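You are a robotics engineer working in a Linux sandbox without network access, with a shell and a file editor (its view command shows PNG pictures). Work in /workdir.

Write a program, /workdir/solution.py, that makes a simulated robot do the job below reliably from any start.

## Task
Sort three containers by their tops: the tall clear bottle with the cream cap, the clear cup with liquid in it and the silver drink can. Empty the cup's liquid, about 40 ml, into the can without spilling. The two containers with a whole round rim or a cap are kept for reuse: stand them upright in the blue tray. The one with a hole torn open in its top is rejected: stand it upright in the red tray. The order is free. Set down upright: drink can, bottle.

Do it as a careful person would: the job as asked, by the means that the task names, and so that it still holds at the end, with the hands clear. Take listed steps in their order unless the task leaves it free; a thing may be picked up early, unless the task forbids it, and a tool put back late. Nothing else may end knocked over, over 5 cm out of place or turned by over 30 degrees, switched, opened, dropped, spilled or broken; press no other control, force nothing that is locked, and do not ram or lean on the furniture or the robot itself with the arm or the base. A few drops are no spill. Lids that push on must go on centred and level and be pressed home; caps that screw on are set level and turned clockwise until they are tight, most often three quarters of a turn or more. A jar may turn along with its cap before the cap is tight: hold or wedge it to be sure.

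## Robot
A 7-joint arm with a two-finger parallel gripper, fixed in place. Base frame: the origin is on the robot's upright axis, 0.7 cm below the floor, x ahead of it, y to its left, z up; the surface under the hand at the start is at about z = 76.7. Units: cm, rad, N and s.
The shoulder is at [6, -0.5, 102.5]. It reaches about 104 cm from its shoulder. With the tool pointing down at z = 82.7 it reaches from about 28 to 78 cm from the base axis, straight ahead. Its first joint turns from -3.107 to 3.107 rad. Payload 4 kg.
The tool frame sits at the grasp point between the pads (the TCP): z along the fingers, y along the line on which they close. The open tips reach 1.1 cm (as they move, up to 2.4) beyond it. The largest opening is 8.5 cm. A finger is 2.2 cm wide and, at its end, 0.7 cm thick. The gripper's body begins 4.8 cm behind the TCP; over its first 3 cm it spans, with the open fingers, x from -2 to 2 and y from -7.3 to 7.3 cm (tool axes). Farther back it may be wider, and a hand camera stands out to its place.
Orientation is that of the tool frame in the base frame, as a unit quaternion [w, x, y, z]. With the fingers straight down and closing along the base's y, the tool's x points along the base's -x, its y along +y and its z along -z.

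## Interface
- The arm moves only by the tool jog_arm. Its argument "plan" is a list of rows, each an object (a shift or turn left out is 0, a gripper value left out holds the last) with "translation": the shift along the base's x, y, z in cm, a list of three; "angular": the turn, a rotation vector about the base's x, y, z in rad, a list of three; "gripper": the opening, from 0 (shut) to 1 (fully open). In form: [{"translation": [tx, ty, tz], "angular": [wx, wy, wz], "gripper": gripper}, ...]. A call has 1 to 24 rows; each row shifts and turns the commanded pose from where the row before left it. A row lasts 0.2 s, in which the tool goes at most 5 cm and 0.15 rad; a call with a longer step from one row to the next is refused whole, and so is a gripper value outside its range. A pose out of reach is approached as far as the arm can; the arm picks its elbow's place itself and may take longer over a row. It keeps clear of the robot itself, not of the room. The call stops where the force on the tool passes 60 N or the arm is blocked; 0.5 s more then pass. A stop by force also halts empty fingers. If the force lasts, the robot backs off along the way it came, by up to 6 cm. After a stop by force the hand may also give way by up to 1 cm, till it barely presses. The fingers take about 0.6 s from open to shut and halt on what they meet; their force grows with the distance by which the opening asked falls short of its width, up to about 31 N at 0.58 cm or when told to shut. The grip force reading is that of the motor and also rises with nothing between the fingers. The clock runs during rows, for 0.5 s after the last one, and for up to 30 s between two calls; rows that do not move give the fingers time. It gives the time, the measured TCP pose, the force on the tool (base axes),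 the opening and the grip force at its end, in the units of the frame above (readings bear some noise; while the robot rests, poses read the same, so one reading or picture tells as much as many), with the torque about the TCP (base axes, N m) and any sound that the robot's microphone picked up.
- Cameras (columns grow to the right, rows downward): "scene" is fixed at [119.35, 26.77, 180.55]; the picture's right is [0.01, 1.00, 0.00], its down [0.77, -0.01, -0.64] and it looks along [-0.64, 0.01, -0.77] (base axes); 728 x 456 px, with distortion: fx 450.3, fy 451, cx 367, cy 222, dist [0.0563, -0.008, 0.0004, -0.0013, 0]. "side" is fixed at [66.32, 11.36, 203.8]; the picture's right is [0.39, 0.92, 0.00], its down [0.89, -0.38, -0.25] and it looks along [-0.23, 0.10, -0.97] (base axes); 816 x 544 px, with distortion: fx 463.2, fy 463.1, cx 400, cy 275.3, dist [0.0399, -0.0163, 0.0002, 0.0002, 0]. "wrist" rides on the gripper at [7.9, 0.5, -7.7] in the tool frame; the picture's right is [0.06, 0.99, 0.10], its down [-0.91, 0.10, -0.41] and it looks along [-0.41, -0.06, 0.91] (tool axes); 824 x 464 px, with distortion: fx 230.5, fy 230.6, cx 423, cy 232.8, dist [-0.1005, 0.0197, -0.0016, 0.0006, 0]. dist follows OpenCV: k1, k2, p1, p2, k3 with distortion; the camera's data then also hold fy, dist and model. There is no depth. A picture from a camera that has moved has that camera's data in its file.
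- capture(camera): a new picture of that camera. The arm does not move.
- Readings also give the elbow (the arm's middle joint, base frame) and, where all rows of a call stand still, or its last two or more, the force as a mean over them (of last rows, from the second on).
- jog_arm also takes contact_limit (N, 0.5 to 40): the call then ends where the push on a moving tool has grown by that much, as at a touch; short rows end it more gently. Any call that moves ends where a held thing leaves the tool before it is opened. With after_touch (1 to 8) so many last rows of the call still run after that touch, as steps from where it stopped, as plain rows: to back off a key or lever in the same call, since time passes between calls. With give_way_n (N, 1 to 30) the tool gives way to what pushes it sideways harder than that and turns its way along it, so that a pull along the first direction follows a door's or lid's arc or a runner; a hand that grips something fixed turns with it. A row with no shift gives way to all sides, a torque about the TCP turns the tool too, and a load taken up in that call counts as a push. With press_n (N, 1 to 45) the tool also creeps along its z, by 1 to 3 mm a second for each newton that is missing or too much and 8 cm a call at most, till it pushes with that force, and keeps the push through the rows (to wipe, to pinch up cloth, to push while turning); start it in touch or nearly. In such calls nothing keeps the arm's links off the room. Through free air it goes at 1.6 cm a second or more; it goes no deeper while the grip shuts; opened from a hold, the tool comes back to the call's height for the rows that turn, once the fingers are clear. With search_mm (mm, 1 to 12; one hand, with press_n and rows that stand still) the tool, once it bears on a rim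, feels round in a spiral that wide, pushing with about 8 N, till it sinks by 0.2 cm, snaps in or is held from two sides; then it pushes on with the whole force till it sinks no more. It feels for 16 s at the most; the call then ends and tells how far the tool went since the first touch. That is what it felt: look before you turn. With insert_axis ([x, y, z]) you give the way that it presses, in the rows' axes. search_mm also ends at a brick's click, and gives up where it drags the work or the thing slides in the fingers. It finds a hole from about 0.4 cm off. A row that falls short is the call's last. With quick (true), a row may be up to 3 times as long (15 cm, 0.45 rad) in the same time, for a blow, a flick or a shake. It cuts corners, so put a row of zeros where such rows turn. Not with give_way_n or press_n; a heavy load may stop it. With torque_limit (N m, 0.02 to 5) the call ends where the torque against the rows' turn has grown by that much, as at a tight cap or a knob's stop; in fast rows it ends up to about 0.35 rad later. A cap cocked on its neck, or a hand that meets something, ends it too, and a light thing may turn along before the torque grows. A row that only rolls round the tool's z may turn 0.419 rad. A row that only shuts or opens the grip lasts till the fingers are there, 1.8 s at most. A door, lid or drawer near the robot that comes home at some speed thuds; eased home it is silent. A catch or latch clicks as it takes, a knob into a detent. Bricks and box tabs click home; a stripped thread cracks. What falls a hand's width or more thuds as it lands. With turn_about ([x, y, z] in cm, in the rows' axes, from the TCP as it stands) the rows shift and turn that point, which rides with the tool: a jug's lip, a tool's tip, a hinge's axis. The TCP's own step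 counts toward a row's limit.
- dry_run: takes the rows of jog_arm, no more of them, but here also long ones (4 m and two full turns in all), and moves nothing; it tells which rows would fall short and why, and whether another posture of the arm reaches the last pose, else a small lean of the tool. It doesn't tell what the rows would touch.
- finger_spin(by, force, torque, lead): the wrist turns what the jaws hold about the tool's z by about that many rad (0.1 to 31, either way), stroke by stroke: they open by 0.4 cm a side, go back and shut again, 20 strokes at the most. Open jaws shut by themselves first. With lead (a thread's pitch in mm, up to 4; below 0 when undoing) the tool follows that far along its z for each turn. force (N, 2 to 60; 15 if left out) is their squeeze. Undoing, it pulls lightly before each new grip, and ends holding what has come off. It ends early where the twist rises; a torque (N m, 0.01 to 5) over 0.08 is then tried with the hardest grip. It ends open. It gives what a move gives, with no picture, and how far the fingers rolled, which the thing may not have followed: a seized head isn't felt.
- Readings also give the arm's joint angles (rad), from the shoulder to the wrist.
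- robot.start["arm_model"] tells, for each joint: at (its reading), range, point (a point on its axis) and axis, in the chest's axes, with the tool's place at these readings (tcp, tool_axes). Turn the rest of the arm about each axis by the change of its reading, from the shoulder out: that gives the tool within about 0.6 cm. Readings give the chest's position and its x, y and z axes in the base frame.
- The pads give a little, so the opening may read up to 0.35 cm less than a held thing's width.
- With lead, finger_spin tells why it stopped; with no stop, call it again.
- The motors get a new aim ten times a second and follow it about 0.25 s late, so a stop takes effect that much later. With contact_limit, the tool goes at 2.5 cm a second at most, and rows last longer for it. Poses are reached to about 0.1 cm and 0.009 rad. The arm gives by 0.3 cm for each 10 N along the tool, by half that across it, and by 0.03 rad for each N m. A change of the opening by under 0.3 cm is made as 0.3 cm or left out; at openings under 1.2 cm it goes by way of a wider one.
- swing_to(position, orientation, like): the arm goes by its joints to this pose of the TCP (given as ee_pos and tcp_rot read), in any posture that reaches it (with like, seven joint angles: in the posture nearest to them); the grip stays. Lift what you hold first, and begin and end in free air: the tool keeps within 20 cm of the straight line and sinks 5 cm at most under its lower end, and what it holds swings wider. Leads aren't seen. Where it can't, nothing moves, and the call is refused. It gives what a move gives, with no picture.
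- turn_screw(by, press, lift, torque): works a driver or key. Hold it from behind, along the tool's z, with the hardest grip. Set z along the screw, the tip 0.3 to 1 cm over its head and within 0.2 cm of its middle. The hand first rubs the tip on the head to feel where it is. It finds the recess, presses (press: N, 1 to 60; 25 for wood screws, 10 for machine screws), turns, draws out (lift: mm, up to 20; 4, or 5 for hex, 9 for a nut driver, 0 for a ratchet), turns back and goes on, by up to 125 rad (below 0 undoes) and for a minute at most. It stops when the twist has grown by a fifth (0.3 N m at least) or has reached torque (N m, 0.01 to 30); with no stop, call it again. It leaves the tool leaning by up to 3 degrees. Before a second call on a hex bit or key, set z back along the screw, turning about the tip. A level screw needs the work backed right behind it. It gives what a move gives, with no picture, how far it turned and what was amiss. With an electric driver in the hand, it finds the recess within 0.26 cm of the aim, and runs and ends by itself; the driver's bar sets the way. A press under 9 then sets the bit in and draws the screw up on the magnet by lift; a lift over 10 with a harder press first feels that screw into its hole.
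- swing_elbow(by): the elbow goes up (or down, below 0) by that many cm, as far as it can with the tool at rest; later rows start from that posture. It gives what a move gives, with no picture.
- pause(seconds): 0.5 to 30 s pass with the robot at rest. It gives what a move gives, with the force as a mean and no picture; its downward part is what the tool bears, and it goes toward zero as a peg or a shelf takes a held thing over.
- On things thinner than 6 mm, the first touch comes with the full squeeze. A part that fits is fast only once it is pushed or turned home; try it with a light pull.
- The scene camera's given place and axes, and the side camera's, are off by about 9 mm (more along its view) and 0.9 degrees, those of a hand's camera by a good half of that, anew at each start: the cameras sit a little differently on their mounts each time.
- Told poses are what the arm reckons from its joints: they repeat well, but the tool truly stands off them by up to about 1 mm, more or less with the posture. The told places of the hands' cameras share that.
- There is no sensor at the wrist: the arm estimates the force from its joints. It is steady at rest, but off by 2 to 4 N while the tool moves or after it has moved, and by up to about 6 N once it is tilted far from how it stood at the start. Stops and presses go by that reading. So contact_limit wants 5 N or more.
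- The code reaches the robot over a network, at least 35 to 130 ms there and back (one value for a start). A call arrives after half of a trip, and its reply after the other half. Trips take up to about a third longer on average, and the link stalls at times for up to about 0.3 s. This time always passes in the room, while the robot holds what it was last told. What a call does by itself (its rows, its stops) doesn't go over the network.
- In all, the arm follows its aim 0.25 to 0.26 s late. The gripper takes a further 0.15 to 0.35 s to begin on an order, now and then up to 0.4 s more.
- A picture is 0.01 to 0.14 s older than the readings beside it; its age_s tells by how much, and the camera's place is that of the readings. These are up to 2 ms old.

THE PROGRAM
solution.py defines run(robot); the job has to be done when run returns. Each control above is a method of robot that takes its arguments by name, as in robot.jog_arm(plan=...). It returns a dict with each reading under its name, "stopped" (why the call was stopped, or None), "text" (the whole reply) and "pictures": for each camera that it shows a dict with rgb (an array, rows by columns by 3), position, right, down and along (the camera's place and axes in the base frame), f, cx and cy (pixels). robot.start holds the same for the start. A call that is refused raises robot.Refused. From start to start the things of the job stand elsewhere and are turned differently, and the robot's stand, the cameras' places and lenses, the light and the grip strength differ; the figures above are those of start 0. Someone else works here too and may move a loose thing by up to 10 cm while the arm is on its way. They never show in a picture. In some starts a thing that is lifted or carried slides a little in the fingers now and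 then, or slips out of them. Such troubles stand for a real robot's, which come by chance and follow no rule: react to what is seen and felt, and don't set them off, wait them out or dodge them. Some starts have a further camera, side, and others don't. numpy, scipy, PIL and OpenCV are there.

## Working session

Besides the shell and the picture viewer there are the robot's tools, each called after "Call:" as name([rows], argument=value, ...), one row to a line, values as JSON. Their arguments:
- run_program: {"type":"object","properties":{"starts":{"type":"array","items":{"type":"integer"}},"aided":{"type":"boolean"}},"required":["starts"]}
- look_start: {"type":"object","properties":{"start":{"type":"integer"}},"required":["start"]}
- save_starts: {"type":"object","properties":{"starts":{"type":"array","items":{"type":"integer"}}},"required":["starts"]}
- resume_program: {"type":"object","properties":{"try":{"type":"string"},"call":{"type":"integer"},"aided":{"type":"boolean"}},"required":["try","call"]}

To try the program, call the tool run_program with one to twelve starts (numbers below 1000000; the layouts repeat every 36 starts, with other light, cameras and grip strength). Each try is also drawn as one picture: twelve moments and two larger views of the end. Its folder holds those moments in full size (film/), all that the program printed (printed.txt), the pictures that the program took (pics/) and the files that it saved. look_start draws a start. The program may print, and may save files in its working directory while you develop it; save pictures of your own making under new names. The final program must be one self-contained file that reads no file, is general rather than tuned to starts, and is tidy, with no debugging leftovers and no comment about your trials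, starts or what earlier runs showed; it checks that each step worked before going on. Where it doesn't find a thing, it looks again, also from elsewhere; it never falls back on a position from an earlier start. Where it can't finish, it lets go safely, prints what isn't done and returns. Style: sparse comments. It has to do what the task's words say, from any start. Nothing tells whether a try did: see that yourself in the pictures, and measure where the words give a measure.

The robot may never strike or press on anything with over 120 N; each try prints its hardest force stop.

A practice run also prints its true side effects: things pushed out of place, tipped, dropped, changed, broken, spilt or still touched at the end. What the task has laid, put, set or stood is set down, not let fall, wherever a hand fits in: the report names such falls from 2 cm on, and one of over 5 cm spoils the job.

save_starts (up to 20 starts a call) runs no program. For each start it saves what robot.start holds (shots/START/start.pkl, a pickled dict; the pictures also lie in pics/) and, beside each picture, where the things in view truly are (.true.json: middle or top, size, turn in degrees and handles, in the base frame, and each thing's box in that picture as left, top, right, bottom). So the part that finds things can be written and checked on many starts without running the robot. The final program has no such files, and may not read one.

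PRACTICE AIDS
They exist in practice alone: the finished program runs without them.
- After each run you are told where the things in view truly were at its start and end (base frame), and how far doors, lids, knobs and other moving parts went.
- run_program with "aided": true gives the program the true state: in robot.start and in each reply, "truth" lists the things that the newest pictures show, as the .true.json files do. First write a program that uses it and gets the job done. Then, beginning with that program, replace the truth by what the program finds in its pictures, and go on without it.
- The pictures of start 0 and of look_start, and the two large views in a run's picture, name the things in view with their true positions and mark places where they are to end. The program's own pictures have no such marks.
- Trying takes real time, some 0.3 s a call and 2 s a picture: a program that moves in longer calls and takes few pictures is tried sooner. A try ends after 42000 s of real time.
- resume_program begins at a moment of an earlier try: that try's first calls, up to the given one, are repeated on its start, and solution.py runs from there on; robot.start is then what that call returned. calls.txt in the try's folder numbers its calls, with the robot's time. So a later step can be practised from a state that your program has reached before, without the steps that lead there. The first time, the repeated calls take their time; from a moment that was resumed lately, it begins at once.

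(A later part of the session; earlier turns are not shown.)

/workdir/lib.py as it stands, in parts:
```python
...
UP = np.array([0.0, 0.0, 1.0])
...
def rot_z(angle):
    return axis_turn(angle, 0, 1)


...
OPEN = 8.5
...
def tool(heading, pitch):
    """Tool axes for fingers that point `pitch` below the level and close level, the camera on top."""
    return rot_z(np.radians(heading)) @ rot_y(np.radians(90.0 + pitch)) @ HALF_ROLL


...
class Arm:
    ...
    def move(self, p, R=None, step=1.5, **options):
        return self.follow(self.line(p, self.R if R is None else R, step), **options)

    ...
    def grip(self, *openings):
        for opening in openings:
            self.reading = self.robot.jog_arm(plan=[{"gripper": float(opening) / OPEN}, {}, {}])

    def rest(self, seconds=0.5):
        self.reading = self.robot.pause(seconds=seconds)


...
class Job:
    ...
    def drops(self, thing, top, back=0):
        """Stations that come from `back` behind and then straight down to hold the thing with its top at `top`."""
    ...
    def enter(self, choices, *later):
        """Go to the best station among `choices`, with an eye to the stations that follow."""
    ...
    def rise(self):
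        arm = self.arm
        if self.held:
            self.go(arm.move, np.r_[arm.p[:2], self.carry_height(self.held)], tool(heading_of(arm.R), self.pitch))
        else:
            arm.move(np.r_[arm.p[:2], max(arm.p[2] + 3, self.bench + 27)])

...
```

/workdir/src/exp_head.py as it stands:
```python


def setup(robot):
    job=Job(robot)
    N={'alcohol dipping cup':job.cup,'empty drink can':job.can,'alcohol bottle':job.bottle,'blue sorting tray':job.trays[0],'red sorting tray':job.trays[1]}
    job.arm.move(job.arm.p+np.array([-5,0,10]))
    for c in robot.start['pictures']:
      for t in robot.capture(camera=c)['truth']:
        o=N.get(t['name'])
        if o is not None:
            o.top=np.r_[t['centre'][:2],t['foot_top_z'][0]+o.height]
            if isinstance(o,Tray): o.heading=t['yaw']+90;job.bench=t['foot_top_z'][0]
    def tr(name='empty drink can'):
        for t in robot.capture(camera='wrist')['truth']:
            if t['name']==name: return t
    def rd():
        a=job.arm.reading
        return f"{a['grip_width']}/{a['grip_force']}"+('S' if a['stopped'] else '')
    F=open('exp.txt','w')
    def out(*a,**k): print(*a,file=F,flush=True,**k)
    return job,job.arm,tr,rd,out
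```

Call:
run_program(starts=[27,29], aided=true)

```text
start 27: the program ran to its end; ended at 223 s after 146 calls; force stops 0; side effects: none; picture: runs/025_start27/film.png
truly, at the start (base frame, cm): alcohol dipping cup middle [34.9, -9.6, 79.9], turned 88.0 degrees; empty drink can middle [44.8, -5.8, 84.2], turned 22.0 degrees; blue sorting tray middle [49.8, 32.3, 78.9], turned 64.0 degrees; red sorting tray middle [41.3, 64.3, 78.9], turned 86.0 degrees; alcohol bottle middle [89.5, 9.0, 86.5], turned -162.0 degrees; grey heating plate plug middle [58.2, 11.9, 80.1], turned -6.0 degrees; power strip switch middle [62.3, 11.5, 79.8], turned to -11.0 degrees (shut -11.0, open 11.0)
truly, at the end (base frame, cm): alcohol dipping cup middle [35.0, -9.6, 79.9], turned 87.0 degrees; empty drink can middle [45.0, -5.8, 84.2], turned 16.0 degrees; blue sorting tray middle [49.8, 32.3, 78.9], turned 64.0 degrees; red sorting tray middle [41.3, 64.3, 78.9], turned 86.0 degrees; alcohol bottle middle [89.5, 9.0, 86.5], turned -162.0 degrees; grey heating plate cord middle [56.0, -14.4, 77.7]; white charging lead middle [64.0, 2.3, 81.1]; grey heating plate plug middle [58.2, 11.9, 80.1], turned -6.0 degrees; white charging plug middle [63.9, -10.8, 77.3], turned 80.0 degrees; grey USB plug middle [66.0, 11.1, 84.2], turned -6.0 degrees; blue test phone middle [63.2, -18.5, 77.3], turned 84.0 degrees; power strip switch middle [62.3, 11.5, 79.8], turned to -11.0 degrees (shut -11.0, open 11.0); white phone charger middle [66.0, 11.1, 81.2], turned -6.0 degrees; yellow power strip middle [63.8, 11.3, 78.3], turned -6.0 degrees; brown power strip cord middle [50.9, -31.8, 77.5]; clear screw pot middle [70.5, -15.7, 78.3], turned -96.0 degrees
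truly, parts that move: power strip switch turns from -11 (shut) to 11 (open) degrees: -11 at the start, -11 to -11 on the way, -11 at the end; heating plate switch turns from -11 (shut) to 11 (open) degrees: -11 at the start, -11 to -11 on the way, -11 at the end

start 29: the program ran to its end; ended at 231 s after 145 calls; force stops 0; side effects: none; picture: runs/025_start29/film.png
truly, at the start (base frame, cm): alcohol dipping cup middle [46.0, -4.9, 79.3], turned 119.0 degrees; empty drink can middle [30.4, 4.7, 83.5], turned -161.0 degrees; blue sorting tray middle [38.7, 39.0, 78.2], turned 89.0 degrees; red sorting tray middle [31.6, 60.7, 78.2], turned -162.0 degrees; alcohol bottle middle [87.4, 23.2, 85.8], turned -154.0 degrees; grey heating plate plug middle [56.0, 21.8, 79.4], turned 2.0 degrees; grey USB plug middle [63.8, 22.1, 83.5], turned 2.0 degrees; power strip switch middle [60.1, 21.9, 79.1], turned to -11.0 degrees (shut -11.0, open 11.0); white phone charger middle [63.8, 22.1, 80.5], turned 2.0 degrees; white charging lead middle [63.0, 13.3, 80.4]; yellow power strip middle [61.6, 22.0, 77.6], turned 2.0 degrees; black iron plug middle [67.4, 22.2, 79.4], turned 2.0 degrees
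truly, at the end (base frame, cm): alcohol dipping cup middle [46.0, -5.0, 79.3], turned 123.0 degrees; empty drink can middle [30.4, 4.8, 83.5], turned -156.0 degrees; blue sorting tray middle [38.7, 39.0, 78.2], turned 89.0 degrees; red sorting tray middle [31.6, 60.7, 78.2], turned -162.0 degrees; alcohol bottle middle [87.4, 23.2, 85.8], turned -154.0 degrees; grey heating plate cord middle [57.5, -4.6, 77.0]; grey heating plate plug middle [56.0, 21.8, 79.4], turned 2.0 degrees; white charging lead middle [63.0, 13.3, 80.4]; power strip switch middle [60.1, 21.9, 79.1], turned to -11.0 degrees (shut -11.0, open 11.0); grey USB plug middle [63.8, 22.1, 83.5], turned 2.0 degrees; white charging plug middle [64.8, 0.2, 76.6], turned 89.0 degrees; white phone charger middle [63.8, 22.1, 80.5], turned 2.0 degrees; yellow power strip middle [61.6, 22.0, 77.6], turned 2.0 degrees; brown power strip cord middle [54.4, -22.5, 76.9]
truly, parts that move: power strip switch turns from -11 (shut) to 11 (open) degrees: -11 at the start, -11 to -11 on the way, -11 at the end; heating plate switch turns from -11 (shut) to 11 (open) degrees: -11 at the start, -11 to -11 on the way, -11 at the end
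```

```bash
cd /workdir && tail -n 30 runs/025*/exp.txt
```

```text
==> runs/025_start27/exp.txt <==
A 6.72/2.4(1.2) 6.72/2.1 | A1 6.72/3.2(0.9) 6.72/2.6 | plain 6.72/2.9(1.0) 6.72/3.0 | cl 6.72/2.9(1.3) 6.72/3.0 | reopen 6.72/3.3(1.2)
A 6.76/18.2(1.2) 6.76/19.0 | A1 6.76/18.5(1.1) 6.76/18.1 | plain 6.76/18.6(1.2) 6.76/18.6 | cl 6.76/18.7(1.8) 6.76/18.9 | reopen 6.72/1.1(1.7)
A 6.72/1.8(1.2) 6.72/2.1 | A1 6.72/2.3(1.1) 6.72/2.9 | plain 6.72/3.2(1.2) 6.72/2.8 | cl 6.72/3.0(1.4) 6.72/2.3 | reopen 6.72/2.5(1.2)
W 5.5: 5.2 5.52/0.0 F1|4.8 5.52/0.0 F1|4.4 5.52/0.1 F1|4.0 5.52/0.1 F1|3.6 5.52/0.0 F1|3.2 5.52/0.0 F2|2.8 5.52/0.0 F2|2.4 5.52/0.0 F2|2.0 5.52/0.0 F1|1.6 5.52/0.3 F1|1.2 5.52/0.0 F1|0.8 5.52/0.0 F2|0.4 5.52/0.0 F1|-0.0 5.52/0.1 F2|lift 5.52/0.0 0.0 0
W 5.4: 5.2 5.4/0.1 F1|4.8 5.4/0.0 F2|4.4 5.4/0.0 F1|4.0 5.4/0.0 F2|3.6 5.4/0.0 F1|3.2 5.4/0.0 F1|2.8 5.4/0.1 F2|2.4 5.4/0.0 F2|2.0 5.4/0.0 F2|1.6 5.4/0.5 F3|1.2 5.44/0.6 F4|0.8 5.44/0.6 F3|0.4 5.44/1.0 F4|-0.0 5.44/0.9 F3|lift 5.44/0.9 1.5 0
W 5.3: 5.2 5.32/0.1 F1|4.8 5.32/0.0 F2|4.4 5.32/0.2 F1|4.0 5.32/0.1 F2|3.6 5.32/0.1 F1|3.2 5.36/0.1 F2|2.8 5.36/0.8 F2|2.4 5.36/0.8 F2|2.0 5.36/1.4 F3|1.6 5.36/1.2 F3|1.2 5.36/1.1 F2|0.8 5.36/1.3 F2|0.4 5.36/1.6 F2|-0.0 5.36/0.6 F2|lift 5.36/0.8 1.5 0
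W 5.2: 5.2 5.16/0.0 F2|4.8 5.2/1.4 F3|4.4 5.24/1.8 F2|4.0 5.24/1.6 F2|3.6 5.24/1.6 F3|3.2 5.24/2.1 F3|2.8 5.24/1.8 F3|2.4 5.24/2.3 F3|2.0 5.24/2.0 F4|1.6 5.24/2.5 F6|1.2 5.28/2.7 F6|0.8 5.28/2.9 F6|0.4 5.28/2.9 F7|-0.0 5.28/3.3 F7|lift 5.28/2.7 1.4 0

==> runs/025_start29/exp.txt <==
A 6.85/23.7(1.7) 6.85/24.0 | A1 6.79/24.0(1.1) 6.79/23.7 | plain 6.79/23.5(1.5) 6.79/23.9 | cl 6.76/8.0(1.6) 6.76/7.3 | reopen 6.76/7.6(1.2)
A 6.76/16.2(1.3) 6.76/17.0 | A1 6.76/16.3(1.1) 6.76/15.8 | plain 6.76/17.0(1.2) 6.76/16.6 | cl 6.76/16.5(1.7) 6.76/16.9 | reopen 6.76/16.9(1.3)
A 6.76/8.5(1.3) 6.76/8.7 | A1 6.76/9.3(1.2) 6.76/9.0 | plain 6.76/8.4(1.1) 6.76/8.6 | cl 6.76/8.3(1.7) 6.76/8.0 | reopen 6.76/8.3(1.3)
W 5.5: 5.2 5.52/0.1 F3|4.8 5.52/0.0 F4|4.4 5.52/0.2 F3|4.0 5.52/0.1 F2|3.6 5.52/0.1 F4|3.2 5.52/0.0 F3|2.8 5.52/0.1 F4|2.4 5.52/0.0 F3|2.0 5.52/0.0 F2|1.6 5.52/0.1 F3|1.2 5.52/0.0 F4|0.8 5.52/0.0 F3|0.4 5.52/0.1 F2|-0.0 5.52/0.2 F2|lift 5.52/0.0 0.0 0
W 5.4: 5.2 5.42/0.1 F3|4.8 5.42/0.1 F3|4.4 5.42/0.1 F3|4.0 5.42/0.0 F4|3.6 5.42/0.0 F3|3.2 5.42/0.0 F2|2.8 5.42/0.1 F3|2.4 5.42/0.0 F2|2.0 5.42/0.1 F3|1.6 5.42/0.1 F2|1.2 5.42/0.1 F2|0.8 5.42/0.1 F2|0.4 5.42/0.0 F1|-0.0 5.42/0.1 F4|lift 5.42/0.1 0.0 0
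W 5.3: 5.2 5.33/0.0 F0|4.8 5.33/0.0 F3|4.4 5.33/0.1 F4|4.0 5.33/0.1 F1|3.6 5.33/0.0 F2|3.2 5.33/0.1 F2|2.8 5.33/0.1 F3|2.4 5.33/0.1 F2|2.0 5.33/0.1 F2|1.6 5.33/0.2 F2|1.2 5.36/0.4 F4|0.8 5.36/0.8 F3|0.4 5.36/1.2 F3|-0.0 5.36/1.3 F3|lift 5.36/1.3 1.5 0
W 5.2: 5.2 5.24/0.0 F4|4.8 5.24/0.1 F4|4.4 5.24/0.3 F2|4.0 5.24/0.4 F3|3.6 5.24/0.5 F2|3.2 5.27/1.8 F1|2.8 5.27/1.2 F2|2.4 5.27/1.3 F4|2.0 5.27/2.3 F5|1.6 5.27/2.1 F4|1.2 5.27/2.6 F4|0.8 5.33/3.3 F6|0.4 5.33/3.6 F6|-0.0 5.33/4.6 F6|lift 5.33/3.6 1.4 0
```

```bash
cd /workdir && cat > src/exp3.py <<'E'
def run(robot):
    job,arm,tr,rd,out=setup(robot)
    cup,can=job.cup,job.can
    ck=lambda:' CRACK' if 'crack' in arm.reading['text'] else ''
    st=job.enter(job.drops(can,can.top));off=st.poses[-1][0]-can.top
    for o in (5.3,5.2,5.1,5.0,4.9,4.8):
        arm.move(can.top+off+7*UP);t=tr();low=np.r_[t['centre'][:2],can.top[2]]+off
        arm.move(low+6*UP);arm.grip(o);out('W',o,end=': ');bad=''
        for z in np.arange(4.8,-0.1,-0.8):
            ok=arm.move(low+z*UP,step=.25,contact_limit=15);out(f"{rd()} F{arm.reading['force'][2]:.0f}"+ck(),end='|');bad+=ck()
            if not ok: break
        else:
            arm.move(low+2*UP);arm.rest(1);t=tr();out(' lift',rd()+ck(),round(t['foot_top_z'][0]-job.bench,1),t['tilt'],end='')
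            for _ in range(2):
                arm.reading=robot.jog_arm(plan=[{'translation':v} for v in ([0,0,3],[2,0,0],[-2,0,0],[0,2,0],[0,-2,0],[0,0,-3])*3]);bad+=ck()
            arm.rest(20);t=tr();out(' >',rd()+ck()+bad,round(t['foot_top_z'][0]-job.bench,1),t['tilt'],end='')
            arm.move(low-.4*UP,step=.4);out(' down',rd()+ck(),end='');bad+=ck()
        out();arm.grip(7)
        if bad: break
    arm.grip(OPEN);job.rise()
E
cat lib.py src/exp_head.py src/exp3.py > solution.py
```

```text
(no output)
```

Call:
run_program(starts=[27,29,35,10], aided=true)

```text
start 27: the program ran to its end; ended at 117 s after 48 calls; force stops 0; side effects: drink can broken; picture: runs/026_start27/film.png
truly, at the start (base frame, cm): alcohol dipping cup middle [34.9, -9.6, 79.9], turned 88.0 degrees; empty drink can middle [44.8, -5.8, 84.2], turned 22.0 degrees; blue sorting tray middle [49.8, 32.3, 78.9], turned 64.0 degrees; red sorting tray middle [41.3, 64.3, 78.9], turned 86.0 degrees; alcohol bottle middle [89.5, 9.0, 86.5], turned -162.0 degrees; grey heating plate plug middle [58.2, 11.9, 80.1], turned -6.0 degrees; power strip switch middle [62.3, 11.5, 79.8], turned to -11.0 degrees (shut -11.0, open 11.0)
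truly, at the end (base frame, cm): alcohol dipping cup middle [34.9, -9.6, 79.9], turned 88.0 degrees; empty drink can middle [44.9, -5.7, 84.2], turned 26.0 degrees; blue sorting tray middle [49.8, 32.3, 78.9], turned 64.0 degrees; red sorting tray middle [41.3, 64.3, 78.9], turned 86.0 degrees; alcohol bottle middle [89.5, 9.0, 86.5], turned -162.0 degrees; grey heating plate cord middle [56.0, -14.4, 77.7]; white charging lead middle [64.0, 2.3, 81.1]; grey heating plate plug middle [58.2, 11.9, 80.1], turned -6.0 degrees; white charging plug middle [63.9, -10.8, 77.3], turned 80.0 degrees; grey USB plug middle [66.0, 11.1, 84.2], turned -6.0 degrees; blue test phone middle [63.2, -18.5, 77.3], turned 84.0 degrees; power strip switch middle [62.3, 11.5, 79.8], turned to -11.0 degrees (shut -11.0, open 11.0); white phone charger middle [66.0, 11.1, 81.2], turned -6.0 degrees; yellow power strip middle [63.8, 11.3, 78.3], turned -6.0 degrees; brown power strip cord middle [50.9, -31.8, 77.5]; clear screw pot middle [70.5, -15.7, 78.3], turned -96.0 degrees
truly, parts that move: power strip switch turns from -11 (shut) to 11 (open) degrees: -11 at the start, -11 to -11 on the way, -11 at the end

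start 29: the program ran to its end; ended at 332 s after 128 calls; force stops 0; side effects: drink can broken; picture: runs/026_start29/film.png
truly, at the start (base frame, cm): alcohol dipping cup middle [46.0, -4.9, 79.3], turned 119.0 degrees; empty drink can middle [30.4, 4.7, 83.5], turned -161.0 degrees; blue sorting tray middle [38.7, 39.0, 78.2], turned 89.0 degrees; red sorting tray middle [31.6, 60.7, 78.2], turned -162.0 degrees; alcohol bottle middle [87.4, 23.2, 85.8], turned -154.0 degrees; grey heating plate plug middle [56.0, 21.8, 79.4], turned 2.0 degrees; grey USB plug middle [63.8, 22.1, 83.5], turned 2.0 degrees; power strip switch middle [60.1, 21.9, 79.1], turned to -11.0 degrees (shut -11.0, open 11.0); white phone charger middle [63.8, 22.1, 80.5], turned 2.0 degrees; white charging lead middle [63.0, 13.3, 80.4]; yellow power strip middle [61.6, 22.0, 77.6], turned 2.0 degrees; black iron plug middle [67.4, 22.2, 79.4], turned 2.0 degrees
truly, at the end (base frame, cm): alcohol dipping cup middle [46.0, -4.9, 79.3], turned 119.0 degrees; empty drink can middle [30.4, 4.9, 83.5], turned -156.0 degrees; blue sorting tray middle [38.7, 39.0, 78.2], turned 89.0 degrees; red sorting tray middle [31.6, 60.7, 78.2], turned -162.0 degrees; alcohol bottle middle [87.4, 23.2, 85.8], turned -154.0 degrees; grey heating plate plug middle [56.0, 21.8, 79.4], turned 2.0 degrees; grey heating plate cord middle [57.5, -4.6, 77.0]; white charging lead middle [63.0, 13.3, 80.4]; power strip switch middle [60.1, 21.9, 79.1], turned to -11.0 degrees (shut -11.0, open 11.0); grey USB plug middle [63.8, 22.1, 83.5], turned 2.0 degrees; white charging plug middle [64.8, 0.2, 76.6], turned 89.0 degrees; white phone charger middle [63.8, 22.1, 80.5], turned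 2.0 degrees; yellow power strip middle [61.6, 22.0, 77.6], turned 2.0 degrees; brown power strip cord middle [54.4, -22.5, 76.9]
truly, parts that move: power strip switch turns from -11 (shut) to 11 (open) degrees: -11 at the start, -11 to -11 on the way, -11 at the end

start 35: the program ran to its end; ended at 240 s after 102 calls; force stops 0; side effects: none; picture: runs/026_start35/film.png
truly, at the start (base frame, cm): alcohol dipping cup middle [33.9, -0.5, 78.4], turned 109.0 degrees; empty drink can middle [25.8, 5.3, 82.6], turned 151.0 degrees; blue sorting tray middle [39.1, 33.6, 77.3], turned -82.0 degrees; red sorting tray middle [39.1, 62.9, 77.3], turned 86.0 degrees; alcohol bottle middle [83.8, 13.3, 84.9], turned -159.0 degrees
truly, at the end (base frame, cm): alcohol dipping cup middle [33.9, -0.5, 78.4], turned 109.0 degrees; empty drink can middle [25.9, 4.9, 82.6], turned 143.0 degrees; blue sorting tray middle [39.1, 33.6, 77.3], turned -82.0 degrees; red sorting tray middle [39.1, 62.9, 77.3], turned 86.0 degrees; alcohol bottle middle [83.8, 13.3, 84.9], turned -159.0 degrees; grey heating plate plug middle [52.4, 14.6, 78.5], turned -3.0 degrees; white charging lead middle [58.7, 5.5, 79.5]; power strip switch middle [56.5, 14.4, 78.2], turned to -11.0 degrees (shut -11.0, open 11.0); grey heating plate cord middle [51.5, -11.8, 76.1]; grey USB plug middle [60.2, 14.2, 82.6], turned -3.0 degrees; white phone charger middle [60.2, 14.2, 79.6], turned -3.0 degrees; yellow power strip middle [58.0, 14.3, 76.7], turned -3.0 degrees; white charging plug middle [59.2, -7.7, 75.7], turned 84.0 degrees; black iron plug middle [63.8, 14.0, 78.5], turned -3.0 degrees
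truly, parts that move: power strip switch turns from -11 (shut) to 11 (open) degrees: -11 at the start, -11 to -11 on the way, -11 at the end

start 10: the program ran to its end; ended at 157 s after 78 calls; force stops 0; side effects: none; picture: runs/026_start10/film.png
truly, at the start (base frame, cm): alcohol dipping cup middle [24.5, 4.7, 79.2], turned 32.0 degrees; empty drink can middle [37.4, 9.2, 83.5], turned -1.0 degrees; blue sorting tray middle [27.7, 29.5, 78.2], turned -136.0 degrees; red sorting tray middle [32.1, 61.6, 78.2], turned -173.0 degrees; alcohol bottle middle [83.1, 18.0, 85.8], turned -155.0 degrees; grey heating plate cord middle [52.5, -9.0, 76.9]; blue test phone middle [60.0, -12.2, 76.6], turned 91.0 degrees; white charging plug middle [59.9, -4.5, 76.6], turned 88.0 degrees; white charging lead middle [58.5, 8.7, 80.3]; brown power strip cord middle [49.5, -26.7, 76.8]; clear screw pot middle [66.9, -8.6, 77.6], turned -89.0 degrees; heating plate switch middle [56.4, -33.9, 81.1], turned to -11.0 degrees (shut -11.0, open 11.0); grey USB plug middle [59.5, 17.5, 83.4], turned 1.0 degrees; grey heating plate plug middle [51.7, 17.4, 79.3], turned 1.0 degrees; white cleaning dish middle [68.1, -18.6, 77.9], turned -89.0 degrees; white phone charger middle [59.5, 17.5, 80.4], turned 1.0 degrees
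truly, at the end (base frame, cm): alcohol dipping cup middle [24.5, 4.7, 79.2], turned 32.0 degrees; empty drink can middle [35.2, 7.9, 83.5], turned -2.0 degrees; blue sorting tray middle [27.7, 29.5, 78.2], turned -136.0 degrees; red sorting tray middle [32.1, 61.6, 78.2], turned -173.0 degrees; alcohol bottle middle [83.1, 18.0, 85.8], turned -155.0 degrees; grey heating plate plug middle [51.7, 17.4, 79.3], turned 1.0 degrees; grey USB plug middle [59.5, 17.5, 83.4], turned 1.0 degrees; white charging lead middle [58.5, 8.7, 80.3]; power strip switch middle [55.8, 17.4, 79.1], turned to -11.0 degrees (shut -11.0, open 11.0); white phone charger middle [59.5, 17.5, 80.4], turned 1.0 degrees; yellow power strip middle [57.3, 17.5, 77.6], turned 1.0 degrees; grey heating plate cord middle [52.5, -9.0, 76.9]; black iron plug middle [63.1, 17.5, 79.3], turned 1.0 degrees; white charging plug middle [59.9, -4.5, 76.6], turned 88.0 degrees; blue test phone middle [60.0, -12.2, 76.6], turned 91.0 degrees; clear screw pot middle [66.9, -8.6, 77.6], turned -89.0 degrees
truly, parts that move: heating plate switch turns from -11 (shut) to 11 (open) degrees: -11 at the start, -11 to -11 on the way, -11 at the end; power strip switch turns from -11 (shut) to 11 (open) degrees: -11 at the start, -11 to -11 on the way, -11 at the end
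```

```bash
cd /workdir && tail -n 30 runs/026*/exp.txt
```

```text
==> runs/026_start10/exp.txt <==
W 5.3: 5.32/0.0 F0|5.32/0.1 F-0|5.32/0.0 F0|5.32/0.1 F-0|5.32/0.4 F0|5.36/1.3 F3|5.36/2.5 F4| lift 5.36/2.0 1.8 0 > 5.36/1.6 1.8 0 down 5.36/3.4
W 5.2: 5.24/0.0 F0|5.24/0.7 F2|5.28/1.7 F4|5.28/3.2 F6|5.28/3.7 F7|5.32/5.4 F8|5.32/5.9 F11| lift 5.32/4.6 1.5 0 > 5.32/5.1 1.5 0 down 5.36/7.4
W 5.1: 5.19/4.2 F10|5.19/7.1 F12|5.24/7.9 F15|5.24/9.0 F18|
W 5.0: 5.12/5.3 F8|5.17/10.1S F-0|
W 4.9: 5.0/5.3 F7|5.17/13.6S F2|
W 4.8: 4.96/5.1 F8|4.89/2.9S F5|

==> runs/026_start27/exp.txt <==
W 5.3: 5.32/0.0 F2|5.32/0.1 F3|5.36/0.2 F3|5.36/1.0 F2|5.36/1.3 F3|5.36/0.9 F3|5.36/1.2 F3| lift 5.36/1.1 1.9 0 > 5.36/1.0 1.9 0 down 5.36/1.0
W 5.2: 5.28/0.0 F1|5.28/0.1 F1|5.28/1.2 F1|5.28/0.7 F2|5.2/0.0 F2 CRACK|5.2/0.0 F2|5.2/0.1 F2| lift 5.2/0.0 0.0 0 > 5.2/0.1 CRACK 0.0 1 down 5.2/0.0

==> runs/026_start29/exp.txt <==
W 5.3: 5.33/0.1 F3|5.33/0.0 F4|5.33/0.1 F4|5.33/0.4 F1|5.33/0.7 F3|5.33/0.5 F3|5.36/1.2 F4| lift 5.36/1.6 1.9 0 > 5.36/1.3 1.9 0 down 5.36/1.9
W 5.2: 5.24/0.1 F2|5.24/0.4 F2|5.27/0.9 F4|5.27/2.0 F4|5.27/2.7 F5|5.33/3.7 F5|5.33/4.2 F5| lift 5.33/4.1 1.9 0 > 5.33/4.4 1.9 0 down 5.33/5.0
W 5.1: 5.15/4.3 F8|5.21/5.4 F8|5.21/6.4 F10|5.21/7.6 F12|5.24/8.7 F9|5.24/7.9 F9|5.24/8.4 F10| lift 5.24/7.6 1.8 0 > 5.21/5.8 0.4 0 down 5.24/7.4S
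W 5.0: 5.08/6.0 F12|5.12/7.2 F10|5.12/8.9 F12|5.12/9.2 F10|5.12/9.0 F9|5.12/9.1 F12|5.12/9.2 F10| lift 5.12/7.9 1.7 0 > 5.12/8.0 1.8 0 down 5.12/9.2
W 4.9: 4.96/7.7 F8|4.99/7.8 F8|4.99/9.2 F11|4.99/9.4 F12|5.05/9.6 F10|5.05/9.6 F12|5.05/8.9 F11| lift 5.05/8.4 1.7 0 > 5.05/9.2 1.7 0 down 5.05/9.5
W 4.8: 4.87/7.5 F7|4.93/8.0 F8|4.93/9.2 F12|4.93/9.3 F11|4.93/10.3 F12|4.93/9.7 F11|4.93/10.3 F12 CRACK| lift 4.93/9.3 1.7 0 > 4.93/8.8 CRACK 1.1 0 down 4.93/10.0

==> runs/026_start35/exp.txt <==
W 5.3: 5.32/0.2 F1|5.36/1.2 F4|5.4/2.0 F4|5.4/2.0 F6|5.4/2.5 F6|5.43/3.4 F7|5.43/2.9 F7| lift 5.43/2.5 1.8 0 > 5.43/2.9 1.9 0 down 5.49/3.7
W 5.2: 5.28/1.9 F6|5.36/2.4 F7|5.36/3.2 F8|5.4/3.1 F8|5.4/3.8 F8|5.4/4.1 F8|5.43/4.0 F8| lift 5.43/4.1 1.8 0 > 5.43/3.9 1.9 0 down 5.43/4.8
W 5.1: 5.24/2.6 F8|5.32/4.8 F9|5.32/4.5 F10|5.36/5.9 F12|5.36/5.9 F13|5.4/6.2 F13|5.4/6.6 F14| lift 5.4/5.2 1.7 0 > 5.4/5.6 1.7 0 down 5.4/6.7
W 5.0: 5.16/3.1 F12|5.16/4.9S F7|
W 4.9: 5.2/5.3 F16|5.28/9.1 F14|5.28/9.0 F16|5.28/10.2 F16|5.32/10.1 F16|5.32/9.9 F16|5.32/9.5 F16| lift 5.32/8.7 1.5 0 > 5.32/8.4 1.5 0 down 5.32/9.0
W 4.8: 4.97/2.7 F13|4.91/3.8S F11|
```

```bash
cd /workdir && cat > src/exp3.py <<'E'
def run(robot):
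    job,arm,tr,rd,out=setup(robot)
    cup,can=job.cup,job.can
    ck=lambda:' CRACK' if 'crack' in arm.reading['text'] else ''
    st=job.enter(job.drops(can,can.top))
    for k in range(16):
        h=st.heading-16+4*(k%9);R=tool(h,st.pitch);e=(0,.2,-.2)[k%3] if k<9 else 0
        off=-rot_z(np.radians(h))@np.add(can.seat,(0,e,0))
        arm.move(can.top+off+7*UP,R);t=tr();can.top[:2]=t['centre'][:2];low=can.top+off
        arm.move(low+6*UP)
        if k<9: arm.grip(4.6)
        arm.grip(5.2);out('up' if k<9 else 'dn',e,rd(),end=': ');bad=''
        for z in np.arange(4.8,-0.1,-0.8):
            ok=arm.move(low+z*UP,step=.25,contact_limit=12);out(f"{arm.squeeze}"+('' if ok else 'S')+ck(),end=' ');bad+=ck()
            if not ok: break
        else:
            f=arm.reading['force'][2]
            arm.move(low+2*UP);arm.rest(3);t=tr();out(f'F{f:.0f} lift',rd()+ck(),round(t['foot_top_z'][0]-job.bench,1),t['tilt'],end='')
            arm.move(low,step=.4);bad+=ck()
        out();arm.grip(7)
        if bad: break
    arm.grip(OPEN);job.rise()
E
cat lib.py src/exp_head.py src/exp3.py > solution.py
```

```text
(no output)
```

Call:
run_program(starts=[27,35,16,17], aided=true)

```text
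start 27: the program ran to its end; ended at 165 s after 109 calls; force stops 0; side effects: drink can broken; picture: runs/027_start27/film.png
truly, at the start (base frame, cm): alcohol dipping cup middle [34.9, -9.6, 79.9], turned 88.0 degrees; empty drink can middle [44.8, -5.8, 84.2], turned 22.0 degrees; blue sorting tray middle [49.8, 32.3, 78.9], turned 64.0 degrees; red sorting tray middle [41.3, 64.3, 78.9], turned 86.0 degrees; alcohol bottle middle [89.5, 9.0, 86.5], turned -162.0 degrees; grey heating plate plug middle [58.2, 11.9, 80.1], turned -6.0 degrees; power strip switch middle [62.3, 11.5, 79.8], turned to -11.0 degrees (shut -11.0, open 11.0)
truly, at the end (base frame, cm): alcohol dipping cup middle [34.9, -9.6, 79.9], turned 88.0 degrees; empty drink can middle [44.5, -5.8, 84.2], turned 22.0 degrees; blue sorting tray middle [49.8, 32.3, 78.9], turned 64.0 degrees; red sorting tray middle [41.3, 64.3, 78.9], turned 86.0 degrees; alcohol bottle middle [89.5, 9.0, 86.5], turned -162.0 degrees; grey heating plate cord middle [56.0, -14.4, 77.7]; white charging lead middle [64.0, 2.3, 81.1]; grey heating plate plug middle [58.2, 11.9, 80.1], turned -6.0 degrees; white charging plug middle [63.9, -10.8, 77.3], turned 80.0 degrees; grey USB plug middle [66.0, 11.1, 84.2], turned -6.0 degrees; blue test phone middle [63.2, -18.5, 77.3], turned 84.0 degrees; power strip switch middle [62.3, 11.5, 79.8], turned to -11.0 degrees (shut -11.0, open 11.0); white phone charger middle [66.0, 11.1, 81.2], turned -6.0 degrees; yellow power strip middle [63.8, 11.3, 78.3], turned -6.0 degrees; brown power strip cord middle [50.9, -31.8, 77.5]; clear screw pot middle [70.5, -15.7, 78.3], turned -96.0 degrees
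truly, parts that move: power strip switch turns from -11 (shut) to 11 (open) degrees: -11 at the start, -11 to -11 on the way, -11 at the end

start 35: the program ran to its end; ended at 349 s after 233 calls; force stops 0; side effects: none; picture: runs/027_start35/film.png
truly, at the start (base frame, cm): alcohol dipping cup middle [33.9, -0.5, 78.4], turned 109.0 degrees; empty drink can middle [25.8, 5.3, 82.6], turned 151.0 degrees; blue sorting tray middle [39.1, 33.6, 77.3], turned -82.0 degrees; red sorting tray middle [39.1, 62.9, 77.3], turned 86.0 degrees; alcohol bottle middle [83.8, 13.3, 84.9], turned -159.0 degrees
truly, at the end (base frame, cm): alcohol dipping cup middle [33.9, -0.5, 78.4], turned 109.0 degrees; empty drink can middle [24.2, -1.1, 82.6], turned 174.0 degrees; blue sorting tray middle [39.1, 33.6, 77.3], turned -82.0 degrees; red sorting tray middle [39.1, 62.9, 77.3], turned 86.0 degrees; alcohol bottle middle [83.8, 13.3, 84.9], turned -159.0 degrees; grey heating plate cord middle [51.5, -11.8, 76.1]; grey heating plate plug middle [52.4, 14.6, 78.5], turned -3.0 degrees; white charging lead middle [58.7, 5.5, 79.5]; power strip switch middle [56.5, 14.4, 78.2], turned to -11.0 degrees (shut -11.0, open 11.0); grey USB plug middle [60.2, 14.2, 82.6], turned -3.0 degrees; white charging plug middle [59.2, -7.7, 75.7], turned 84.0 degrees; brown power strip cord middle [48.1, -29.2, 75.9]; white phone charger middle [60.2, 14.2, 79.6], turned -3.0 degrees; yellow power strip middle [58.0, 14.3, 76.7], turned -3.0 degrees
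truly, parts that move: power strip switch turns from -11 (shut) to 11 (open) degrees: -11 at the start, -11 to -11 on the way, -11 at the end

start 16: the program ran to its end; ended at 359 s after 233 calls; force stops 0; side effects: none; picture: runs/027_start16/film.png
truly, at the start (base frame, cm): alcohol dipping cup middle [34.9, -6.0, 79.0], turned 163.0 degrees; empty drink can middle [36.2, 7.2, 83.3], turned 109.0 degrees; blue sorting tray middle [36.6, 26.4, 78.0], turned 173.0 degrees; red sorting tray middle [30.4, 64.1, 78.0], turned -71.0 degrees; alcohol bottle middle [81.5, 16.4, 85.6], turned -153.0 degrees; grey heating plate plug middle [50.1, 14.5, 79.1], turned 3.0 degrees; grey USB plug middle [57.9, 14.9, 83.3], turned 3.0 degrees; white charging lead middle [57.3, 6.1, 80.1]; power strip switch middle [54.2, 14.7, 78.9], turned to -11.0 degrees (shut -11.0, open 11.0); white phone charger middle [57.9, 14.9, 80.2], turned 3.0 degrees; grey heating plate cord middle [52.0, -11.9, 76.7]; yellow power strip middle [55.7, 14.8, 77.4], turned 3.0 degrees; white charging plug middle [59.3, -7.0, 76.4], turned 90.0 degrees; black iron plug middle [61.5, 15.1, 79.1], turned 3.0 degrees
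truly, at the end (base frame, cm): alcohol dipping cup middle [34.9, -6.0, 79.0], turned 163.0 degrees; empty drink can middle [36.0, 7.5, 83.3], turned 152.0 degrees; blue sorting tray middle [36.6, 26.4, 78.0], turned 173.0 degrees; red sorting tray middle [30.4, 64.1, 78.0], turned -71.0 degrees; alcohol bottle middle [81.5, 16.4, 85.6], turned -153.0 degrees; grey heating plate plug middle [50.1, 14.5, 79.1], turned 3.0 degrees; grey USB plug middle [57.9, 14.9, 83.3], turned 3.0 degrees; power strip switch middle [54.2, 14.7, 78.9], turned to -11.0 degrees (shut -11.0, open 11.0); white charging lead middle [57.3, 6.1, 80.1]; white phone charger middle [57.9, 14.9, 80.2], turned 3.0 degrees; yellow power strip middle [55.7, 14.8, 77.4], turned 3.0 degrees; black iron plug middle [61.5, 15.1, 79.1], turned 3.0 degrees; grey heating plate cord middle [52.0, -11.9, 76.7]; white charging plug middle [59.3, -7.0, 76.4], turned 90.0 degrees; blue test phone middle [59.7, -14.8, 76.4], turned 93.0 degrees; dark green phone board middle [70.3, 15.3, 77.3], turned -87.0 degrees
truly, parts that move: power strip switch turns from -11 (shut) to 11 (open) degrees: -11 at the start, -11 to -11 on the way, -11 at the end

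start 17: the program ran to its end; ended at 411 s after 273 calls; force stops 0; side effects: none; picture: runs/027_start17/film.png
truly, at the start (base frame, cm): alcohol dipping cup middle [41.6, -6.7, 78.9], turned -164.0 degrees; empty drink can middle [28.5, 4.5, 83.2], turned 119.0 degrees; blue sorting tray middle [49.4, 19.0, 77.9], turned -108.0 degrees; red sorting tray middle [37.3, 44.4, 77.9], turned 121.0 degrees; alcohol bottle middle [86.5, 1.0, 85.5], turned -163.0 degrees
truly, at the end (base frame, cm): alcohol dipping cup middle [41.6, -6.7, 78.9], turned -164.0 degrees; empty drink can middle [28.8, 2.0, 83.2], turned 161.0 degrees; blue sorting tray middle [49.4, 19.0, 77.9], turned -108.0 degrees; red sorting tray middle [37.3, 44.4, 77.9], turned 121.0 degrees; alcohol bottle middle [86.5, 1.0, 85.5], turned -163.0 degrees; grey heating plate plug middle [55.3, 4.6, 79.1], turned -7.0 degrees; power strip switch middle [59.3, 4.1, 78.8], turned to -11.0 degrees (shut -11.0, open 11.0); grey USB plug middle [63.0, 3.7, 83.2], turned -7.0 degrees; white charging lead middle [60.9, -4.9, 80.0]; white phone charger middle [63.0, 3.7, 80.2], turned -7.0 degrees; yellow power strip middle [60.8, 4.0, 77.3], turned -7.0 degrees; grey heating plate cord middle [52.5, -21.6, 76.7]; black iron plug middle [66.6, 3.3, 79.1], turned -7.0 degrees
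truly, parts that move: power strip switch turns from -11 (shut) to 11 (open) degrees: -11 at the start, -11 to -11 on the way, -11 at the end
```

```bash
cd /workdir && tail -n 30 runs/027*/exp.txt
```

```text
==> runs/027_start16/exp.txt <==
up 0 5.19/0.0: 1.3 1.9 1.9 1.7 1.9 2.4 2.3 F2 lift 5.32/2.5 1.9 0
up 0.2 5.19/0.0: 1.4 1.5S 
up -0.2 5.24/0.1: 1.3 3.2 3.7 3.4 3.0S 
up 0 5.19/0.0: 1.4 2.4 1.9 2.6 2.7 2.7 3.8 F1 lift 5.32/3.0 1.9 0
up 0.2 5.19/0.0: 1.4 1.3S 
up -0.2 5.19/0.0: 1.7 2.9 3.1 3.2 2.9 2.6 2.6 F1 lift 5.32/2.5 1.9 0
up 0 5.24/0.1: 1.1 1.7 1.3 1.8 2.0 1.8 3.1 F1 lift 5.37/2.4 1.9 1
up 0.2 5.24/0.1: 2.4 1.4S 
up -0.2 5.24/0.1: 2.3 1.9 2.8 2.9S 
dn 0 5.24/0.0: 0.0 0.7 0.8 0.5 2.5 2.2 2.5 F1 lift 5.32/1.7 1.9 0
dn 0 5.24/0.0: 1.0 1.2 0.7 1.6 1.9 2.7 2.9 F0 lift 5.37/2.0 1.9 0
dn 0 5.19/0.1: 0.9 1.1 1.1 1.3 2.3 2.7 3.3 F0 lift 5.32/2.4 1.9 0
dn 0 5.19/0.0: 0.8 0.6 0.4 1.3 2.3 2.3 2.9 F0 lift 5.37/2.8 1.9 0
dn 0 5.24/0.1: 1.7 1.2 1.3 1.1 2.1 2.1 3.1 F1 lift 5.37/2.5 1.9 0
dn 0 5.19/0.0: 1.4 1.2 1.0 1.5 2.4 2.4 2.4 F-0 lift 5.37/2.8 1.9 0
dn 0 5.24/0.1: 1.9 1.3 0.9 2.0 2.3 2.8 3.0 F2 lift 5.37/2.7 1.9 0

==> runs/027_start17/exp.txt <==
up 0 5.21/0.0: 1.8 2.2 1.6 1.3 2.3 3.1 3.8 F4 lift 5.29/3.1 1.9 0
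up 0.2 5.24/0.1: 0.6 0.9 0.5 0.9 1.4 1.6 2.8 F3 lift 5.32/2.0 1.9 0
up -0.2 5.21/0.1: 2.2 1.8 1.5 2.7 3.1 4.2 4.8 F6 lift 5.29/4.4 1.9 0
up 0 5.24/0.1: 0.8 1.3 1.0 1.4 2.5 3.2 2.3 F4 lift 5.29/2.5 1.9 0
up 0.2 5.29/0.1: 0.9 0.1 0.1 1.5 1.4 1.1 2.4 F3 lift 5.32/2.7 1.9 0
up -0.2 5.21/0.0: 2.1 1.4 1.6 2.4 2.7 4.0 4.9 F6 lift 5.29/3.9 1.9 0
up 0 5.24/0.2: 0.4 1.0 0.4 1.5 2.0 2.1 2.9 F4 lift 5.32/3.1 2.0 0
up 0.2 5.15/0.0: 1.9 1.0 1.9 2.5 3.2 2.9 4.9 F6 lift 5.29/3.8 1.9 0
up -0.2 5.24/0.0: 0.8 1.7 0.6 1.3 1.6 2.7 3.5 F5 lift 5.29/2.6 1.9 0
dn 0 5.15/0.0: 3.0 2.2 2.8 2.7 3.6 4.2 4.6 F5 lift 5.24/4.6 1.9 0
dn 0 5.24/0.1: 0.4 0.5 0.2 1.7 2.1 2.0 2.5 F4 lift 5.29/3.0 1.9 0
dn 0 5.29/0.1: 1.1 0.7 1.2 0.4 1.8 1.8 2.3 F3 lift 5.32/1.9 1.9 0
dn 0 5.21/0.1: 1.9 1.4 2.5 2.0 3.4 4.1 4.6 F5 lift 5.29/4.2 1.9 0
dn 0 5.24/0.1: 1.0 0.9 1.1 2.1 1.7 2.0 3.3 F4 lift 5.32/2.8 1.9 0
dn 0 5.15/0.0: 1.6 1.6 2.0 3.2 3.2 4.2 5.0 F6 lift 5.29/4.2 1.9 0
dn 0 5.24/0.1: 0.1 0.6 0.5 0.9 1.2 2.7 3.1 F3 lift 5.29/2.4 1.9 0

==> runs/027_start27/exp.txt <==
up 0 5.24/0.1: 0.3 2.3 2.9 3.8 3.5 3.7 4.5 F7 lift 5.4/3.7 1.7 0
up 0.2 5.28/0.1: 0.7 1.5S 
up -0.2 5.16/0.1: 1.4 1.8 2.4 2.9 2.7 3.1 3.4 F6 lift 5.28/2.5 1.9 0
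up 0 5.16/0.1: 1.6 2.2 2.5 2.7 2.6 3.0 3.2 F8 lift 5.28/2.8 1.8 0
up 0.2 5.16/0.0: 1.8 1.3S 
up -0.2 5.2/0.1: 1.1 2.9 3.3 3.7 4.2 5.1 5.3 F9 lift 5.36/3.8 1.7 0
up 0 5.24/0.1: 1.7 0.3 CRACK 0.1 0.1 0.2 0.1 0.1 F2 lift 5.24/0.0 0.0 0

==> runs/027_start35/exp.txt <==
up 0 5.2/0.1: 0.4 1.1 1.3 1.5 2.7 2.5 2.8 F7 lift 5.32/2.5 1.9 0
up 0.2 5.24/0.1: 1.3 1.8S 
up -0.2 5.24/0.1: 1.1 2.4 3.4 3.3 3.3 3.9 3.6 F10 lift 5.4/2.9 1.9 0
up 0 5.28/0.0: 3.3 2.3S 
up 0.2 5.2/0.1: 1.0S 
up -0.2 5.24/0.1: 1.1 1.8 1.8 2.5 2.7 1.9S 
up 0 5.2/0.0: 0.6 1.3 2.1 2.1 2.0 2.7 2.8 F7 lift 5.32/2.1 1.9 0
up 0.2 5.24/0.1: 0.9 1.8 1.8 2.4 2.2 2.4 2.8 F7 lift 5.32/2.2 1.9 0
up -0.2 5.2/0.1: 1.2 1.4 2.0 2.7 2.7 2.5 2.8 F8 lift 5.36/2.4 1.9 0
dn 0 5.24/0.1: 1.2 2.1 2.4 2.4S 
dn 0 5.24/0.2: 0.1 0.9 0.9 1.5 1.5 2.5 2.8 F6 lift 5.32/2.1 1.8 0
dn 0 5.24/0.0: 0.7 1.5 2.2 2.0 2.4 1.9 2.7 F7 lift 5.36/2.1 1.9 0
dn 0 5.24/0.1: 1.3 1.2 1.4 1.6 2.2 2.1 2.4 F4 lift 5.36/2.4 1.9 0
dn 0 5.2/0.0: 0.8 1.7 2.1 2.4 1.6 2.7 3.0 F6 lift 5.32/2.3 1.9 0
dn 0 5.24/0.1: 1.4 1.9 1.7 2.0 2.4 2.1 3.0 F7 lift 5.36/2.9 1.9 0
dn 0 5.24/0.0: 1.1 1.5 2.1 2.0 2.5 2.5 2.3 F6 lift 5.36/2.5 1.9 0
```

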